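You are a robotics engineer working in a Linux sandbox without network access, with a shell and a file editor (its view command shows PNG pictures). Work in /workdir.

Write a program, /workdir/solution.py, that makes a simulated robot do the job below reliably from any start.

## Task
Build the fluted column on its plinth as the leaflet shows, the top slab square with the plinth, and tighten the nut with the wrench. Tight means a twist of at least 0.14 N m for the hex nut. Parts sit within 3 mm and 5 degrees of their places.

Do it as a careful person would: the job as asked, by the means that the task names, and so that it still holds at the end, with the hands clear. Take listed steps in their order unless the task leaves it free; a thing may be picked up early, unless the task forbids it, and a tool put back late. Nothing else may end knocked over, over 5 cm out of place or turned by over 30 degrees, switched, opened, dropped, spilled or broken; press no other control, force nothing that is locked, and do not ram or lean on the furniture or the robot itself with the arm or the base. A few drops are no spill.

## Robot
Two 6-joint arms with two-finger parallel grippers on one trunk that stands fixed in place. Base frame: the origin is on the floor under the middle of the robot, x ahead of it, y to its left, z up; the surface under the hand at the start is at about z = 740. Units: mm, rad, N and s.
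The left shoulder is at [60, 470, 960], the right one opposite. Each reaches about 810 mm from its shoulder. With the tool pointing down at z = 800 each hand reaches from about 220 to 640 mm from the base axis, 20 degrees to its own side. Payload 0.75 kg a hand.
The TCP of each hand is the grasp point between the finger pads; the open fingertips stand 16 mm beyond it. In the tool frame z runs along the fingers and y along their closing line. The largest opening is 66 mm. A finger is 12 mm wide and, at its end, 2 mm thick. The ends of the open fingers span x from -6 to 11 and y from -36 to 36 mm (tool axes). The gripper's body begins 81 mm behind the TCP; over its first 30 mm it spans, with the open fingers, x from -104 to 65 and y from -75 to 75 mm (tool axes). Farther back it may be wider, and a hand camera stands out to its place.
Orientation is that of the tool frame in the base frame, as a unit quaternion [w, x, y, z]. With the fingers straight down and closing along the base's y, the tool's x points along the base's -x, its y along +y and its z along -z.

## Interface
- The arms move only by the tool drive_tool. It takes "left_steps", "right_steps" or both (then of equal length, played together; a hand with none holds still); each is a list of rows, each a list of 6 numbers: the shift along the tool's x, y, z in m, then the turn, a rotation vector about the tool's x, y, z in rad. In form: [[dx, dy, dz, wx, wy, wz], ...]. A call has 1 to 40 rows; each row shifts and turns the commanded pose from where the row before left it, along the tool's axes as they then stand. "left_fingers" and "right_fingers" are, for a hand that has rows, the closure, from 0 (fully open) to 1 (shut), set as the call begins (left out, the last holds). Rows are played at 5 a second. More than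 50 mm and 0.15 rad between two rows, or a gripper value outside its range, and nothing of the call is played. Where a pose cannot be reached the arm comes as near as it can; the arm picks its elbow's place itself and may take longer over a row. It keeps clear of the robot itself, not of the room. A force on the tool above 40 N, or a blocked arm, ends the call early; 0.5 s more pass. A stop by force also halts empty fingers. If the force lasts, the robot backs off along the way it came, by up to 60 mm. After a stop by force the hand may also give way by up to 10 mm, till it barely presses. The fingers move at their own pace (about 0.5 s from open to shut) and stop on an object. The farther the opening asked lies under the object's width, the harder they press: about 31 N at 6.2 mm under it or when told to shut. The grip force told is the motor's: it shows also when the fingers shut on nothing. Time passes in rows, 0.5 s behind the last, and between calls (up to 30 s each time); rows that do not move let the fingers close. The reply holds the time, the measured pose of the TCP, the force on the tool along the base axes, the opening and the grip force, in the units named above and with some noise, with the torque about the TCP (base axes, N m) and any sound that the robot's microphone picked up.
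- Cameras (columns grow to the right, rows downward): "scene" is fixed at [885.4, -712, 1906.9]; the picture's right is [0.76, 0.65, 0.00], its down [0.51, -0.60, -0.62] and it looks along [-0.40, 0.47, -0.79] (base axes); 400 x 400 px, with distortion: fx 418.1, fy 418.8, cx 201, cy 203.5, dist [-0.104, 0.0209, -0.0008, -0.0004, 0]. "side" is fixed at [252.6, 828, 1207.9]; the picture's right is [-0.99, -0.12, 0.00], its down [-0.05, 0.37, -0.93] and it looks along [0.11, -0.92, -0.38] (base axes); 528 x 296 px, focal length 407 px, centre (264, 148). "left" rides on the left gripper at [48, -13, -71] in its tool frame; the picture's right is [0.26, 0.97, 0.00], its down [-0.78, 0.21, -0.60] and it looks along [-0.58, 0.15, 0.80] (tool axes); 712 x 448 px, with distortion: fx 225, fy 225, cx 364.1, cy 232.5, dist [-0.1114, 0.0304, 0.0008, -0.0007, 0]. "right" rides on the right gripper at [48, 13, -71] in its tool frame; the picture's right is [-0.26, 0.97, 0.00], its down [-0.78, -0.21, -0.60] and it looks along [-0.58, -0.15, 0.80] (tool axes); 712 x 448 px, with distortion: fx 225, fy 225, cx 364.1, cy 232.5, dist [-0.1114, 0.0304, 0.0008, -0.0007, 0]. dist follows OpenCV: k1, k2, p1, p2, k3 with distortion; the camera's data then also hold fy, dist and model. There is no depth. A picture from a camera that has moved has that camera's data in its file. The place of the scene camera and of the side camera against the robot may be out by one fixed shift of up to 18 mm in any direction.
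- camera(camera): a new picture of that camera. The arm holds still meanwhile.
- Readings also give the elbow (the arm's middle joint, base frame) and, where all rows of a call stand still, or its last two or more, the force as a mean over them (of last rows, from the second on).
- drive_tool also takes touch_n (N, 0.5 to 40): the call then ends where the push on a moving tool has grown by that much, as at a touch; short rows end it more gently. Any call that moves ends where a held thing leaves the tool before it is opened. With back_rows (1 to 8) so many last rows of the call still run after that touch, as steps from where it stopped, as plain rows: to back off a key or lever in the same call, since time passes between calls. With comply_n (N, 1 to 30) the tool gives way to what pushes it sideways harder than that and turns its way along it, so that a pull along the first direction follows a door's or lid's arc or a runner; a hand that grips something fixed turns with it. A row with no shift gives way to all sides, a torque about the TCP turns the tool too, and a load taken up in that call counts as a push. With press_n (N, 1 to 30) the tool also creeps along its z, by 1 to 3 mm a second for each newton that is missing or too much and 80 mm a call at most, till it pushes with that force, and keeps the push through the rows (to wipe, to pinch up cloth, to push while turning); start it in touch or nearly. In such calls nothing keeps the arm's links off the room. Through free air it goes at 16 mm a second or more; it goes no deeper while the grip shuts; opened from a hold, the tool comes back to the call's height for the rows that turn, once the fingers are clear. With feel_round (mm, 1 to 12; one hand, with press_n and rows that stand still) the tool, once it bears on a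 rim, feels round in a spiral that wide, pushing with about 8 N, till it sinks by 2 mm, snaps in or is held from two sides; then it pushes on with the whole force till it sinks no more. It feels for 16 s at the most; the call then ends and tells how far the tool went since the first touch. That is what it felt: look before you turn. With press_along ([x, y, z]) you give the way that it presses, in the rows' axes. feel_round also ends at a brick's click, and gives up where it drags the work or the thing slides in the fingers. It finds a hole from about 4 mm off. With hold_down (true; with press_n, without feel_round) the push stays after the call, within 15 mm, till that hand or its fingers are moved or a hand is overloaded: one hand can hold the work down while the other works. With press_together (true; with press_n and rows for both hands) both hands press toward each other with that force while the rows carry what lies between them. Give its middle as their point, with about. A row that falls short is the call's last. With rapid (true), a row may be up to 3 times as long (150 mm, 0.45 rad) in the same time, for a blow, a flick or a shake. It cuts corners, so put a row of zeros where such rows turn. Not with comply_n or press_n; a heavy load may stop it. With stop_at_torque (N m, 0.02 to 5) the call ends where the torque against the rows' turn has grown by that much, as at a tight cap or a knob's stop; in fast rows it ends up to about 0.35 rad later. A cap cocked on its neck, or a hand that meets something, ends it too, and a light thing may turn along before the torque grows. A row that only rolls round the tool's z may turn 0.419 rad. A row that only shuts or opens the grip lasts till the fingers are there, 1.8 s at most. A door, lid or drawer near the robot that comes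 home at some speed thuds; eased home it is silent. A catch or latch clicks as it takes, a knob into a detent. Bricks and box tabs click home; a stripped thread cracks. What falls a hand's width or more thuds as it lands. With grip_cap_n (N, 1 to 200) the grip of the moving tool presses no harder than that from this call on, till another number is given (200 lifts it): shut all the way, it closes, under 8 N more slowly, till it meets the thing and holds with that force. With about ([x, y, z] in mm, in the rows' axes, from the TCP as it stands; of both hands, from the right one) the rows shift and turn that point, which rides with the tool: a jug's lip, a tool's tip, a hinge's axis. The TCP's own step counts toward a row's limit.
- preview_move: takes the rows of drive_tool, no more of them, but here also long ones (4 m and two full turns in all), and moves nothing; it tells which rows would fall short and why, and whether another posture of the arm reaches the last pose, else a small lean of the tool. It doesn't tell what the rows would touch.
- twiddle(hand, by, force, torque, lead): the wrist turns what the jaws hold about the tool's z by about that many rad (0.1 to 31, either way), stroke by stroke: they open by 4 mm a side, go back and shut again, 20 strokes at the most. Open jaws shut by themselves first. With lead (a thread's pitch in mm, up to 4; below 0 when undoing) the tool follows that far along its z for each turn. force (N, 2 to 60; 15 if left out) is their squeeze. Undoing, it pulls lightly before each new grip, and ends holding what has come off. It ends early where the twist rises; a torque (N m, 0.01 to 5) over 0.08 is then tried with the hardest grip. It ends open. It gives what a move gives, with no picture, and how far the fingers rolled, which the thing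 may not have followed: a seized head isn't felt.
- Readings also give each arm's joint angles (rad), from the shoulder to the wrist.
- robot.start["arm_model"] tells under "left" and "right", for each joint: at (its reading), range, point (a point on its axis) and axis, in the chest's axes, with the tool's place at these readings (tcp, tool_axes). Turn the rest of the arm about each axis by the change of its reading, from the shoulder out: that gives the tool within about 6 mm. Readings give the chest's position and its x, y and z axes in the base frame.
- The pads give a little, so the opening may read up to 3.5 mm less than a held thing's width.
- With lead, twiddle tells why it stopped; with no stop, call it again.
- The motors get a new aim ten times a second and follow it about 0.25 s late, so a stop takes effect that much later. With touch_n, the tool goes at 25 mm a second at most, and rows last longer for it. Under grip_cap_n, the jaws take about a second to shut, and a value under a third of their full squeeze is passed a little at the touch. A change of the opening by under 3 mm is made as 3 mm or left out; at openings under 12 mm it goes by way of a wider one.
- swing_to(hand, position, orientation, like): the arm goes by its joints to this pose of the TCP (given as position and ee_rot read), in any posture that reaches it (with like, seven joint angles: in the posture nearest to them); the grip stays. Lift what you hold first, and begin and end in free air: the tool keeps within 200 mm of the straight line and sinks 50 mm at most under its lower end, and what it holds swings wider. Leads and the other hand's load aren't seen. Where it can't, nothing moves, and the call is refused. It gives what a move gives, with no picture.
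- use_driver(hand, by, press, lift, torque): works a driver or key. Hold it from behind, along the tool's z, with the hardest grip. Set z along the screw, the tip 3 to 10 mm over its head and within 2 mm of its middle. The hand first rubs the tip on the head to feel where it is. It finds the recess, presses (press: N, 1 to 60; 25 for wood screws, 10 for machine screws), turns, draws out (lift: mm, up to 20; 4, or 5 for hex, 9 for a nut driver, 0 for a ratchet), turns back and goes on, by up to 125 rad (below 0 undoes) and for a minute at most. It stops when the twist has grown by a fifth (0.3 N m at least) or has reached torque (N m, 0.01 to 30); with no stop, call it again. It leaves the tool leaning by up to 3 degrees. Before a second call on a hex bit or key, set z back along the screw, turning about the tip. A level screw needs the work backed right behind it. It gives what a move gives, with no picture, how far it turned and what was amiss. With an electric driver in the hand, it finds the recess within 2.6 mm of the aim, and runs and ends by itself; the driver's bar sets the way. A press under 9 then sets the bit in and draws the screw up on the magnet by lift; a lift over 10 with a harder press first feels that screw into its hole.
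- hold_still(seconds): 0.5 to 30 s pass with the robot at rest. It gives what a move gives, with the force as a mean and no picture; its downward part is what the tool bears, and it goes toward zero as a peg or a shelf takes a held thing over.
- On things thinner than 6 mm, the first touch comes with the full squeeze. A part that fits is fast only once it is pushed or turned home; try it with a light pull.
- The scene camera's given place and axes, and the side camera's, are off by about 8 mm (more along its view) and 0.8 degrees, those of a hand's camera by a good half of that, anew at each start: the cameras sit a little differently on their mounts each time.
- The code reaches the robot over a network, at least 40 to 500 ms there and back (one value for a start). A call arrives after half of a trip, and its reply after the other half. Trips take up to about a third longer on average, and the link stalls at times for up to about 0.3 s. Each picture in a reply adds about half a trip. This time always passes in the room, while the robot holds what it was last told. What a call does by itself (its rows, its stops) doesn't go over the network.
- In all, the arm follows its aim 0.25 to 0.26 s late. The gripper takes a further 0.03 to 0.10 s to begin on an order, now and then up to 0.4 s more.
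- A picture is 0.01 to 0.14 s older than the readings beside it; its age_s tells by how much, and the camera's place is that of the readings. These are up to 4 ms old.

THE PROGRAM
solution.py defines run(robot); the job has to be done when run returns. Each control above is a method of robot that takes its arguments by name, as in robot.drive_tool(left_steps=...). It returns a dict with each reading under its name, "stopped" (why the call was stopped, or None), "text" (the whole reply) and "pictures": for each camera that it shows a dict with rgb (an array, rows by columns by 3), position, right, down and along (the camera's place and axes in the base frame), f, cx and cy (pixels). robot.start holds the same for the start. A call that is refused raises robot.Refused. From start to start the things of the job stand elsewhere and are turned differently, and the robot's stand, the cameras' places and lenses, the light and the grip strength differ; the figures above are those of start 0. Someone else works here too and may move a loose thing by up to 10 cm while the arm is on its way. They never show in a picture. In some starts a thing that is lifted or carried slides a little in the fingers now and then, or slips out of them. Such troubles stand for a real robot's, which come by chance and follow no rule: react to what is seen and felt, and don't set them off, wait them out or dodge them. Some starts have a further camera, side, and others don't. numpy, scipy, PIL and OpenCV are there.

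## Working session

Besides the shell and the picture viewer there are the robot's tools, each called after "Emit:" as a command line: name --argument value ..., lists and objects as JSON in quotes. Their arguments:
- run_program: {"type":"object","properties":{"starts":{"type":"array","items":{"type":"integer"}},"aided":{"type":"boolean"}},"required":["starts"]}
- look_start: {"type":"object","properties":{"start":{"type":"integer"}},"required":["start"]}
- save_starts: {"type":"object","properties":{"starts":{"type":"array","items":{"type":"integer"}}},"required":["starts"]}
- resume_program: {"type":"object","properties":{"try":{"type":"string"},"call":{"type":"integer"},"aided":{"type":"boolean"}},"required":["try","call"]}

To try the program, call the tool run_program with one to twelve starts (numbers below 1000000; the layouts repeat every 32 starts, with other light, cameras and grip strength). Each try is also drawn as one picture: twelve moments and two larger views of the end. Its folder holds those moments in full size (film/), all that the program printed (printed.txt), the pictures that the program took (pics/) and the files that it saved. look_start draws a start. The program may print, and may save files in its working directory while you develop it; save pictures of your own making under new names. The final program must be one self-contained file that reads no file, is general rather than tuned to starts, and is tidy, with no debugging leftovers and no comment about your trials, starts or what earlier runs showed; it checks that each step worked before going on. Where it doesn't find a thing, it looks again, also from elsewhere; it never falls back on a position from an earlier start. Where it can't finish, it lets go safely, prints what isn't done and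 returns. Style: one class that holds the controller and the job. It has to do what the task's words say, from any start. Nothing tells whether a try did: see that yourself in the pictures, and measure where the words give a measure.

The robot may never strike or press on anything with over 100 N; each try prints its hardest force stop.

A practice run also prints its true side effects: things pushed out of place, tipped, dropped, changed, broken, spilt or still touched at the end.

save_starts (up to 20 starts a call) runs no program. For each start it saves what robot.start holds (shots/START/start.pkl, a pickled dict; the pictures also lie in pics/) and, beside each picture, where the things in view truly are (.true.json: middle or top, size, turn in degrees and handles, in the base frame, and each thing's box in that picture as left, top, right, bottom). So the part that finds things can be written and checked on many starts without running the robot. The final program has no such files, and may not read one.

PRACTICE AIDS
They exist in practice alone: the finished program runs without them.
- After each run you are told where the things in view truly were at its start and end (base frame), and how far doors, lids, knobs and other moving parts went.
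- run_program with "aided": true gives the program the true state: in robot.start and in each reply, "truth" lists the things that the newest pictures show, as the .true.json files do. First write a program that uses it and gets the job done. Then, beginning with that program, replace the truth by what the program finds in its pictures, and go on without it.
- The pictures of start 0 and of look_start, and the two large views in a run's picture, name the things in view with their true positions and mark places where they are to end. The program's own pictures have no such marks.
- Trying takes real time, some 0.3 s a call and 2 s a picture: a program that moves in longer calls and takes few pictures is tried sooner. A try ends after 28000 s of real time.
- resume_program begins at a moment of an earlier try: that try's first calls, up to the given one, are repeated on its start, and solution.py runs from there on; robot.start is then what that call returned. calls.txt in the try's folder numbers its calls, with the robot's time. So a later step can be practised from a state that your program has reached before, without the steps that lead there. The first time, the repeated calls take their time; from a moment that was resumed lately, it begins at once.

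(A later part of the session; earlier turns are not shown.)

```bash
cd /workdir && grep -n "class View" -A62 src/10_geom.py && cat src/55_stock.py
```

```text
188:class View:
189-    """A hand camera's picture, with both arms' motor angles and openings at that time."""
190-
191-    def __init__(self, hand, picture, joints, widths, errors):
192-        self.hand, self.joints, self.widths = hand, joints, widths
193-        self.rgb = np.ascontiguousarray(picture["rgb"][:, :, :3])
194-        self.focal = np.array([picture["f"], picture.get("fy", picture["f"])], float)
195-        self.centre = np.array([picture["cx"], picture["cy"]], float) - 0.5
196-        self.dist = np.array(picture.get("dist", np.zeros(5)), float)
197-        self.adopt(errors)
198-
199-    def adopt(self, errors):
200-        """Works out where the tools and the camera were, and which pixels the own fingers leave clear."""
201-        self.tools = {hand: true_tool(hand, self.joints[hand], errors[hand]) for hand in SIDE}
202-        self.pose = self.camera_pose(errors[self.hand])
203-        self.eye = self.pose[:3, 3]
204-        covered = np.zeros(self.rgb.shape[:2], np.uint8)
205-        for side in (-1, 1):
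206-            corners = np.array(finger_sections(self.widths[self.hand], side))
207-            points = apply(self.tools[self.hand], np.linspace(corners[:-1], corners[1:], 8).reshape(-1, 3))
208-            pixels = self.project(points[(points - self.eye) @ self.pose[:3, 2] > 2])
209-            cv2.fillConvexPoly(covered, cv2.convexHull(np.clip(pixels, -3000, 3000).astype(np.int32)), 1)
210-        rim = 9 if errors[self.hand].any() else 45
211-        self.clear = cv2.dilate(covered, np.ones((rim, rim), np.uint8)) == 0
212-
213-    def move(self, T):
214-        """Takes the camera and its hand to have stood elsewhere."""
215-        self.pose, self.tools[self.hand] = T @ self.pose, T @ self.tools[self.hand]
216-        self.eye = self.pose[:3, 3]
217-
218-    @functools.cached_property
219-    def tones(self):
220-        """Brightness and two colour differences, on a scale on which light and shade count alike."""
221-        r, g, b = np.log(cv2.GaussianBlur(self.rgb.astype(np.float32), (0, 0), 0.6) + 25).transpose(2, 0, 1)
222-        return np.dstack([(r + g + b) / 3, 1.6 * (r - g), 0.8 * (g - b)])
223-
224-    def camera_pose(self, errors):
225-        return true_tool(self.hand, self.joints[self.hand], errors) @ MOUNT[self.hand] @ twist_pose(errors[6:12])
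226-
227-    def project(self, points):
228-        """Pixels of points in the base frame; far outside the picture for what lies behind or beside it."""
229-        local = (points - self.eye) @ self.pose[:3, :3]
230-        depth = np.maximum(local[..., 2], 1e-3)
231-        x, y = local[..., 0] / depth, local[..., 1] / depth
232-        r2 = np.minimum(x * x + y * y, 6.0)
233-        k1, k2, p1, p2, k3 = self.dist
234-        radial = 1 + r2 * (k1 + r2 * (k2 + r2 * k3))
235-        x, y = np.clip(x, -20, 20), np.clip(y, -20, 20)
236-        return np.stack([x * radial + 2 * p1 * x * y + p2 * (r2 + 2 * x * x),
237-                         y * radial + p1 * (r2 + 2 * y * y) + 2 * p2 * x * y], -1) * self.focal + self.centre
238-
239-    def bearings(self, pixels):
240-        """Unit rays through pixels, in the camera's axes."""
241-        flat = (np.asarray(pixels, float).reshape(-1, 1, 2) - self.centre) / self.focal
242-        ideal = cv2.undistortPointsIter(flat, np.eye(3), self.dist, None, None, (3, 30, 1e-8))[:, 0]
243-        return unit(np.c_[ideal, np.ones(len(ideal))])
244-
245-    def rays(self, pixels):
246-        return self.bearings(pixels) @ self.pose[:3, :3].T
247-
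248-    def shows(self, pixels, margin=0):
249-        """Which pixels lie in the picture and clear of the fingers."""
250-        height, width = self.clear.shape

    # ------------------------------------------------------------ taking stock

    def floors(self, kind, pose):
        """The heights of the table and of whatever lies under a thing at this pose."""
        points = apply(pose, kind.balls[:, :3])
        tops = [self.table]
        for thing in self.standing([part for part in self.parts if part.kind is kind])[2:]:
            if is_level(thing.pose) and distance_to(thing, at_height(points[:, :2], thing.pose[2, 3])).min() < 0:
                tops.append(thing.pose[2, 3] + np.abs(thing.pose[2, :3]) @ thing.half)
        return np.unique(np.round(tops, 1))

    def credit(self, kind, fit):
        """A fit's score, less something for how deep the thing would lie in the table or in other things."""
        solids = self.standing([part for part in self.parts if part.kind is kind])
        return fit.score + 0.04 * min(clearances(apply(fit.pose, kind.mesh.points), 0.0, solids, 0).min() + 1.5, 0)

    def fit_resting(self, kind, starts, views, blockers, tilt=0.0):
        """The best fit from these poses: lying level on something if the pictures allow it, else as they have it."""
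        mesh, tilt, credit = kind.mesh, max(tilt, min(8 / kind.mesh.radius, 0.3)), functools.partial(self.credit, kind)
        rough = max((fit_on_level(mesh, pose, views, 4, 4, tilt, 0.35, (8, 5, 3), blockers, 7.0) for pose in starts), key=credit)
        free = fit_on_level(mesh, rough.pose, views, 2, 3, tilt, 0.2, (3, 2), blockers)
        poses = sorted((levelled(mesh, free.pose, floor) for floor in self.floors(kind, free.pose)),
                       key=lambda pose: gap(pose, free.pose)[0])
        flat = max((fit_on_level(mesh, pose, views, 2, 0.8, 0.0005, 0.2, (3, 2), blockers)
                    for pose in poses if gap(pose, free.pose)[0] < gap(poses[0], free.pose)[0] + 5), key=credit)
        best = flat if credit(flat) > credit(free) - 0.03 else free
        best.score = credit(best)
        return best

    def find_fixed(self, kind, known):
        """The thing of this kind that stands on the table; None if there is none."""
        fits = []
        for pose in self.survey.shapes(kind, self.table, 2, known):
            views = nearest_views(self.survey.views, apply(pose, kind.mesh.middle), 12)
            fits += [fit_on_level(kind.mesh, twin, views, 6, 3 if kind is PLINTH else 1, 0.0005, 0.1, (10, 6, 3, 2), spacing=6.0)
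                     for twin in twins(kind, pose)]
        best = max(fits, key=lambda fit: fit.score, default=None)
        self.note(kind, fits)
        return Part(kind, best.pose) if best and best.score > SEEN else None

    def find_workplace(self):
        """Finds the plinth, and the leaflet, rack and tool board that the arms have to keep clear of."""
        fixtures = [Part(LEAFLET, pose) for pose in self.survey.shapes(LEAFLET, self.table, 1, least=0.6)]
        plinth = self.find_fixed(PLINTH, fixtures)
        if not plinth:
            raise Trouble("the plinth is not to be seen")
        plinth.pose = plinth.fitted = min(alike(PLINTH, plinth.pose), key=lambda pose: abs(heading(pose)))
        self.table = plinth.pose[2, 3]
        for kind in RACK, BOARD:
            fixtures += filter(None, [self.find_fixed(kind, fixtures + [plinth])])
        self.plinth, self.parts, self.fixtures = plinth, [plinth], fixtures

    def missing(self, kind):
        return (8 if kind is STAVE else 1) - sum(part.kind is kind for part in self.parts)

    def find_loose(self, hints):
        """Adds the missing things that the pictures bear out best, from these hints: a kind and poses to start from."""
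        fits = []
        for kind, starts in hints:
            views = nearest_views(self.survey.views, apply(starts[0], kind.mesh.middle), 9)
            whole = self.fit_resting(kind, starts, views, [])
            tried = [self.fit_resting(kind, [pose], views, self.blockers()) for pose in twins(kind, whole.pose)]
            fit = max(tried, key=lambda fit: fit.score)
            fit.likeness = self.survey.likeness(kind, fit.pose, views)
            fit.score *= min(1.5 * fit.count / (whole.count + 1), 2.5 * fit.likeness, 1)
            fits.append((kind, fit))
            self.note(kind, tried)
        for kind, fit in sorted(fits, key=lambda pair: -pair[1].score):
            taken = clearances(apply(fit.pose, kind.balls[:, :3]), 0.0, self.standing()[2:], 1) < -2.5
            if self.missing(kind) and fit.score > SEEN and taken.mean() < 0.25:
                self.parts.append(Part(kind, fit.pose))

    def note(self, *a):
        pass

    def find_parts(self, last_seen=()):
        """Searches the table for whatever is missing, at one height after another, and where such things last were."""
        leaflet = [thing for thing in self.fixtures if thing.kind is LEAFLET]
        upright = [(part.kind, [part.pose]) for part in last_seen if part.kind is STAVE and part.pose[2, 2] > 0.7]
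        if self.missing(STAVE):
            self.find_loose(upright + [(STAVE, [pose @ rot_z(yaw) for yaw in deg([0, 45, 90, 135])])
                                       for pose in self.survey.posts(self.table, leaflet + self.parts)])
        for kinds, levels in SEARCH:
            for level in levels:
                hints = [(part.kind, [part.pose] + self.askew(part.kind) * int(self.off_axis(part.pose) < 15))
                         for part in last_seen if part.kind in kinds and level == levels[0]]
                for kind in filter(self.missing, kinds):
                    wooden = self.fixtures + [part for part in self.parts if LOOKS[part.kind.name][0] is WOOD]
                    known = wooden if LOOKS[kind.name][0] is WOOD and not level else leaflet
                    hints += [(kind, propped(kind, pose)) for pose in self.survey.shapes(kind, self.table + level, 3 + self.missing(kind), known)]
                self.find_loose([hint for hint in hints if self.missing(hint[0])])

    def still_there(self, part):
        """Whether the pictures leave it likely that a fitted part is in its place."""
        kind = part.kind
        views = nearest_views(self.survey.views, apply(part.pose, kind.mesh.middle), 9)
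        fit = fit_on_level(kind.mesh, part.pose, views, 1.5, 2.0, 0.01, 0.3 if kind is NUT else 0.02, (4, 2), self.blockers([part]))
        fit.likeness = self.survey.likeness(kind, fit.pose, views)
        self.note(kind, [fit])
        return fit.count < 60 or (fit.score > (0.27 if kind in (STAVE, NUT) else 0.47) and fit.likeness > (0.6 if kind is STAVE else 0.12))

    def check_column(self, views):
        """Finds the column again and takes from it, from the top down, the parts that are not surely there; returns them."""
        column, gone = self.column(), []
        fit = fit_on_level(joined([(part.kind.mesh, part.pose) for part in column], self.plinth.pose), self.plinth.pose,
                           nearest_views(views, self.plinth.pose[:3, 3], 12), 1.5, 0.2, 0.0005, 0.02, (6, 3, 2), spacing=6.0)
        if fit.score < 0.25:
            raise Trouble("the plinth is not to be seen")
        change, self.parts = fit.pose @ inv(self.plinth.pose), column
        for part in column:
            part.pose, part.fitted = change @ part.pose, change @ part.fitted
        for kind in LEAFLET_ORDER[:0:-1]:
            gone += [part for part in self.parts if part.kind is kind and not self.still_there(part)]
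            self.parts = [part for part in column if part not in gone]
            if any(part.kind is kind for part in self.parts):
                break
        return gone

    def take_stock(self, views):
        """Finds anew where everything is, from pictures of the whole table."""
        self.survey, last_seen = Survey(views), self.loose() + self.lost
        if self.plinth:
            last_seen += self.check_column(views)
        else:
            self.find_workplace()
        self.find_parts(last_seen)
        for kind in LEAFLET_ORDER[1:]:
            for part in self.loose(kind):
                self.note_if_seated(part)
            if self.loose(kind) or self.missing(kind):
                break
        self.lost = [part for part in last_seen if self.missing(part.kind)]
        self.snug &= any(part.kind is NUT for part in self.column())
        self.survey.forget_pictures()

    def inspect_nut(self, nut):
        """Finds from close by how the nut lies, which the pictures from above are too coarse for."""
        views = self.look_round(apply(nut.pose, NUT.mesh.middle), 90, 3, (40, 70))
        leans = [rot_z(way) @ rot_y(deg(tilt)) @ rot_z(deg(yaw)) @ shift(*-NUT.mesh.middle)
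                 for tilt, count in ((0, 1), (30, 6), (55, 10), (85, 12))
                 for way in np.arange(count) * 2 * np.pi / count for yaw in (0, 30)]
        for attempt in range(2):
            middle = shift(*apply(nut.pose, NUT.mesh.middle))
            fit = self.fit_resting(NUT, [middle @ lean for lean in leans], views, self.blockers([nut]))
            nut.pose = fit.pose
        if fit.score < SEEN:
            raise Trouble("the nut is not where it was expected")
        if nut.pose[2, 2] < 0:
            nut.pose = nut.pose @ shift(*2 * NUT.mesh.middle) @ rot_x(np.pi)
        return fit
```

```bash
cd /workdir && grep -h -B1 -A2 "!! call" runs/016_start*/log.txt | sed -E 's/ +/ /g' | cut -c1-190 | head -50; cat t74.py t65.py; sed -n 1,60p mock.py
```

```text
 166 312s guide z31.0 calls 5 off [-0.2 5.1 12.1 1.4 -0.2 0.4] F[ 4. 4. 14.]
 !! call 167 drive_tool None ["right hand out of reach, approached as far as the arm can: row 1 (row 1: the arm can't take that pose from this posture; short by 0.0 mm and 0.052 rad)"]
Looking again, because the right arm was stopped: right hand out of reach, approached as far as the arm can.
---- 167 314s cpu 22 next: ['fit the stave'] (in doubt)
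--
1107 2095s spot_nut z0.45 behind 5 T[ -1. 0. 203.] y-173.0 t0
 !! call 1111 drive_tool stopped in row 2 (right hand): the held thing left the tool; the commanded pose is now the measured one []
Looking again, because the right arm was stopped: stopped in row 2 (right hand): the held thing left the tool; the commanded pose is now the measured one.
---- 1111 2103s cpu 84 next: ['run the nut down'] (in doubt)
--
 681 1136s spot_nut z-0.11 behind 3 T[ 1. -1. 201.] y-49.0 t0
 !! call 686 drive_tool stopped in row 10 (left hand): the held thing left the tool; the commanded pose is now the measured one []
 690 1150s spot_nut z-0.08 behind -15 T[ 1. -1. 201.] y-60.0 t0
 697 1162s spot_nut z-0.24 behind 11 T[ 0. -1. 201.] y-77.0 t0
 !! call 702 drive_tool stopped in row 5 (left hand): the held thing left the tool; the commanded pose is now the measured one []
 706 1175s spot_nut z0.05 behind 29 T[ 1. -1. 201.] y-80.0 t0
 !! call 711 drive_tool stopped in row 5 (left hand): the held thing left the tool; the commanded pose is now the measured one []
 715 1189s spot_nut z-0.18 behind 25 T[ 0. -1. 201.] y-82.0 t0
---- 716 1191s cpu 55 next: ['tighten the nut']
--
 361 613s take neck ring right w10.0 lean -40 cost 3.9 width 9.9 at [ 331. -333. 739.]
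 !! call 363 drive_tool stopped in row 1 (right hand): the held thing left the tool; the commanded pose is now the measured one []
Looking again, because the right arm was stopped: stopped in row 1 (right hand): the held thing left the tool; the commanded pose is now the measured one.
---- 363 614s cpu 49 next: ['fit the neck ring'] (in doubt)
--
 880 1618s spot_nut z-0.19 behind -12 T[ 0. 0. 201.] y-15.0 t0
 !! call 883 drive_tool stopped in row 6 (left hand): the held thing left the tool; the commanded pose is now the measured one []
 887 1629s spot_nut z0.21 behind 23 T[ 0. 0. 201.] y-19.0 t0
---- 888 1631s cpu 96 next: ['tighten the nut']
--
1145 2088s twist_felt 0.98 turned 160 off [ -6. -14.9 15.7 -2.4 -0.4 -68.5] w20.9
 !! call 1149 drive_tool stopped in row 19 (left hand): the held thing left the tool; the commanded pose is now the measured one []
Looking again, because the left arm was stopped: stopped in row 19 (left hand): the held thing left the tool; the commanded pose is now the measured one.
---- 1149 2099s cpu 104 next: ['put the spanner back'] (in doubt)
--
 718 1535s spot_nut z0.22 behind 3 T[ -1. 0. 201.] y-14.0 t0
 !! call 721 drive_tool stopped in row 15 (left hand): the held thing left the tool; the commanded pose is now the measured one []
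 725 1550s spot_nut z0.72 behind 8 T[ 0. -1. 201.] y-34.0 t0
 731 1568s spot_nut z0.33 behind 25 T[ 0. -1. 201.] y-38.0 t0
--
 162 333s guide z6.0 calls 6 off [-4.5 -6.8 16.1 -1.5 1.9 0.2] F[-1. 4. 22.]
 !! call 163 drive_tool stopped in row 1 (left hand): the held thing left the tool; the commanded pose is now the measured one []
 ~~ call 163 heard thud
Looking again, because the left arm was stopped: stopped in row 1 (left hand): the held thing left the tool; the commanded pose is now the measured one.
--
 567 1168s check stave score 0.47 n664 moved [-4.1 0.7 -3.2 0.3 0. -0.1]
 !! call 572 drive_tool stopped in row 3 (left hand): the held thing left the tool; the commanded pose is now the measured one []
Looking again, because the left arm was stopped: stopped in row 3 (left hand): the held thing left the tool; the commanded pose is now the measured one.
---- 572 1177s cpu 94 next: ['fit the stave'] (in doubt)
--
from dev import *
exec(open('devlog.py').read())
import re
def at(run,n,V=None,cache={}):
    if run not in cache: cache.clear();cache[run]=(shots(run),pickle.load(open(f'runs/{run}/shots.pkl','rb')))
    V,S=cache[run];i=[s['n'] for s in S].index(n)
    ck=max(int(f.split('_')[-1][:-4]) for f in glob.glob(f'runs/{run}/ck_*.pkl') if int(f.split('_')[-1][:-4])<n)
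    if ck==0: ck=min(c for c in (int(f.split('_')[-1][:-4]) for f in glob.glob(f'runs/{run}/ck_*.pkl')) if c)
    b=load(None,f'runs/{run}/ck_{ck}.pkl');b.parts=[];b.held={h:None for h in SIDE}
    for nme,P,ih,h,ft in S[i]['parts']:
        p=Part(KINDS[nme],P);p.in_hand=ih;p.fitted=ft;b.parts.append(p)
        if h: b.held[h[0]]=p
    b.plinth=b.parts[0];import copy;return b,copy.copy(V[i])
if __name__=='__main__':
  for s in sys.argv[1:]:
    run='015_start'+s;step=None
    for l in open(f'runs/{run}/log.txt'):
        if l.startswith('----'): step=l.split("['")[-1].split("'")[0]
        if ' let_go ' in l and 'stave' not in step:
            n=int(l.split()[0]);b,v=at(run,n);P=[p for p in b.loose() if b.off_axis(p.pose)<10]
            if not P: continue
            p=P[0];v.move(inv(b.sight(v)))
            f=best_fit(p.kind.mesh,[p.pose],[v],[1.2,1.2,1.5,.02,.02,.04],b.blockers([p]))
            print(s,n,p.kind.name,'score %.2f n%d'%(f.score,f.count),six(inv(p.pose)@f.pose).round(1),l.split('TRUE')[-1].strip())
"""dry run of the whole job on detected poses: t65.py starts"""
exec(open('t63.py').read().split("if __name__")[0])
def from_truth(n):
    STAND.update(NOMINAL);L=layout(n);m=Mock([]);b=ColumnBuilder(Counted(m));b.G=np.eye(4)
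    for t in sorted(L,key=lambda t:t['name']!='column plinth'):
        if t['name'] in KIND: b.parts.append(Part(KIND[t['name']],truth_pose(t)))
    b.plinth=b.parts[0];b.plinth.fitted=P=b.plinth.pose;b.fixtures=fixtures_for(P,(P[0,3]+170,-230+P[1,3]*.5,0));b.survey=Survey.__new__(Survey)
    d=ground(0,1)[...,:2]-P[:2,3];b.survey.inland=np.min([d[...,0]+250,440-d[...,0],590-abs(ground(0,1)[...,1])],0)
    if b.missing(SPANNER): b.parts.append(Part(SPANNER,P@shift(-178,-24,17)@rot_z(deg(-76))))
    if b.missing(NUT): b.parts.append(Part(NUT,P@shift(-130,-30,5)))
    return b,m
def prepare(n):
    if n not in SURV: return from_truth(n)
    b,truth=restore(n);nut=b.loose(NUT)[0]
    if glob.glob(f'runs/*_start{n}/close.pkl'):
        f='v/nut_%d.pkl'%n
        if not os.path.exists(f):
            W=close(n);b.look_round=lambda *a:W;b.inspect_nut(nut);pickle.dump(nut.pose,open(f,'wb'));del b.look_round
        nut.pose=pickle.load(open(f,'rb'))
    STAND.update(NOMINAL);m=Mock([]);b2=ColumnBuilder(Counted(m))
    for k in 'G table parts fixtures plinth survey'.split(): setattr(b2,k,getattr(b,k))
    return b2,m
ALL=[prepare(int(n)) for n in sys.argv[1:]]
exec('_fit=fit_pose'+open('mock.py').read().split('_fit=fit_pose')[1])
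for k in('fit_pose','best_fit'): setattr(sys.modules['dev'],k,globals()[k])
def rig(b,m):
    b.rest_error=lambda h,q,r:np.zeros(6);b.log=[];tk=b.take;b.calibrated=True;b.in_doubt=False
    def take(p,c,**k): m.next_width=c.grasp.width;b.log.append('%s%s%s%+.0f(%.1f)'%({'stave':'','base ring':'BR','neck ring':'| NR','flared ring':'FR','top slab':'SL','strap':'ST','nut':'NU','spanner':'SP'}[p.kind.name],('~' if k else '*' if c.staged else '')+c.hand[0],'' if p.kind is not STAVE else 'M' if c.grasp.width>30 else 'K' if c.grasp.width==27 else 'B' if c.grasp.width>20 else 'A',np.degrees(c.grasp.lean),c.cost));tk(p,c,**k)
    b.take=take;b.inspect_nut=lambda n:None;b.take_stock=lambda v:b.log.append('[stock]');b.tour=lambda **k:[]
    def down():
        nut=b.nut_on_rod();nut.pose=nut.fitted=b.on_plinth(STRAP_TOP)@rot_z(.7);p=b.plan_strokes(nut);b.log.append('sweep %.0f lean %.0f'%(np.degrees(p.sweep),np.degrees(p.grasp.lean)));b.snug=True
    b.run_nut_down=down;b.twist_felt=lambda h:0.04+b.turned/deg(300)
    tug=b.tug_clear
    def tug_clear(p):
        tug(p)
        if p.kind is NUT: p.pose=levelled(NUT.mesh,shift(*p.pose[:3,3])@rot_z(heading(p.pose)),b.table+5)
    b.tug_clear=tug_clear
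    sys.modules['dev'].print=lambda *a:b.log.append('[%s]'%a[0])
if __name__=='__main__':
  for n,(b,m) in zip(sys.argv[1:],ALL):
    rig(b,m);t0=time.process_time();sys.modules['dev'].MOST_SETBACKS=1;b.build()
    print(n,b.plinth.pose[:2,3].round(),' '.join(b.log),'calls',b.robot.n,'t %.0f cpu %.0f'%(m.t,time.process_time()-t0),flush=True)
from dev import *
exec(open('devlog.py').read())
class Mock:
    class Refused(Exception): pass
    def __init__(s,truth):
        s.T={h:forward(h,posture(h,*PARK)) for h in SIDE};s.w={h:66. for h in SIDE};s.t=0;s.next_width=10;s.start=s.reply();s.start['truth']=truth;s.pics=0
    def reply(s):
        o={'t':s.t,'stopped':None}
        for h in SIDE:
            q=inverse(h,s.T[h]);assert not np.isnan(q).any(),'unreachable'
            o[h+'_joint angles']=np.insert(q,2,0).tolist();o[h+'_position']=s.T[h][:3,3].copy();o[h+'_ee_rot']=np.roll(Rotation.from_matrix(s.T[h][:3,:3]).as_quat(),1);o[h+'_width']=s.w[h];o[h+'_contact_force']=[0,0,0];o[h+'_wrist_torque']=[0,0,0];o[h+'_finger_force']=0
        return o
    def drive_tool(s,**a):
        for h in SIDE:
            rows=a.get(h+'_steps',[]);assert len(rows)<=40
            for r in rows:
                assert np.linalg.norm(r[:3])<=.05 and np.linalg.norm(r[3:])<=.15,r
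                s.T[h]=s.T[h]@twist_pose(np.array(r)*[1e3,1e3,1e3,1,1,1]);s.t+=.2
            if h+'_fingers' in a: s.w[h]=max(66*(1-a[h+'_fingers']),s.next_width)
        s.t+=.8;return s.reply()
    def preview_move(s,**a): s.t+=.3;return {'every row is in reach':1,'t':s.t}
    def swing_to(s,hand,position,orientation,like):
        s.T[hand]=forward(hand,np.delete(like,2));s.t+=1;return s.reply()
    def hold_still(s,seconds): s.t+=seconds;return s.reply()
    def camera(s,camera):
        s.t+=.3;s.pics+=1;return {'t':s.t,'pictures':{camera:dict(rgb=np.zeros((448,712,3),np.uint8),f=225,cx=364,cy=232,dist=[-.11,.03,0,0,0])}}
def layout(n):
    L={}
    for f in glob.glob(f'shots/{n}/pics/*.true.json'):
        for t in json.load(open(f))['things']: L[t['name'],tuple(t['centre'])]=t
    return list(L.values())
def mock_builder(n):
    m=Mock(layout(n));b=ColumnBuilder(Counted(m));b.G=np.eye(4);b.rest_error=lambda h,q,r:np.zeros(6)
    for t in m.start['truth']:
        if t['name'] not in KIND: continue
        p=Part(KIND[t['name']],truth_pose(t));b.parts.append(p)
        if p.kind is PLINTH: b.plinth=p;p.fitted=p.pose
    b.fixtures=fixtures_for(b.plinth.pose,LEAF.get(n) or LEAF.get(n+32))
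    tk=b.take
    def take(p,c,**k): m.next_width=c.grasp.width;b.log.append('%s%s%+.0f(%.1f)'%(('*' if c.staged else '')+c.hand[0],'' if p.kind is not STAVE else 'B' if c.grasp.width>20 else 'A',np.degrees(c.grasp.lean),c.cost));tk(p,c,**k)
    b.take=take;b.log=[];return b,m
_fit=fit_pose
def fit_pose(mesh,pose,views,*a,**k): return Record(pose=pose,score=.7,count=100,doubt=np.full(6,.1))
def best_fit(mesh,poses,*a,**k): return fit_pose(mesh,poses[0],[])
def why(s,k):
    balls = hand_balls(s.hand, s.kind.grasps[k].width + 2 * s.play);balls[:, 3] += np.minimum(0.04 * (TIP[2] - balls[:, 2]), 6)
    P,r=body_points(s.hand,s.Q[k],balls);C=np.array([distance_to(x,P)-r for x in s.solids]);i,w,j=np.unravel_index(C.argmin(),C.shape)
    return 'bound %.1f room %.1f step %d ball %s solid %s %s'%(s.bound[k],C.min(),w,balls[j] if j<len(balls) else 'arm%d'%(j-len(balls)),s.solids[i].pose[:3,3].round(),s.solids[i].half)
```

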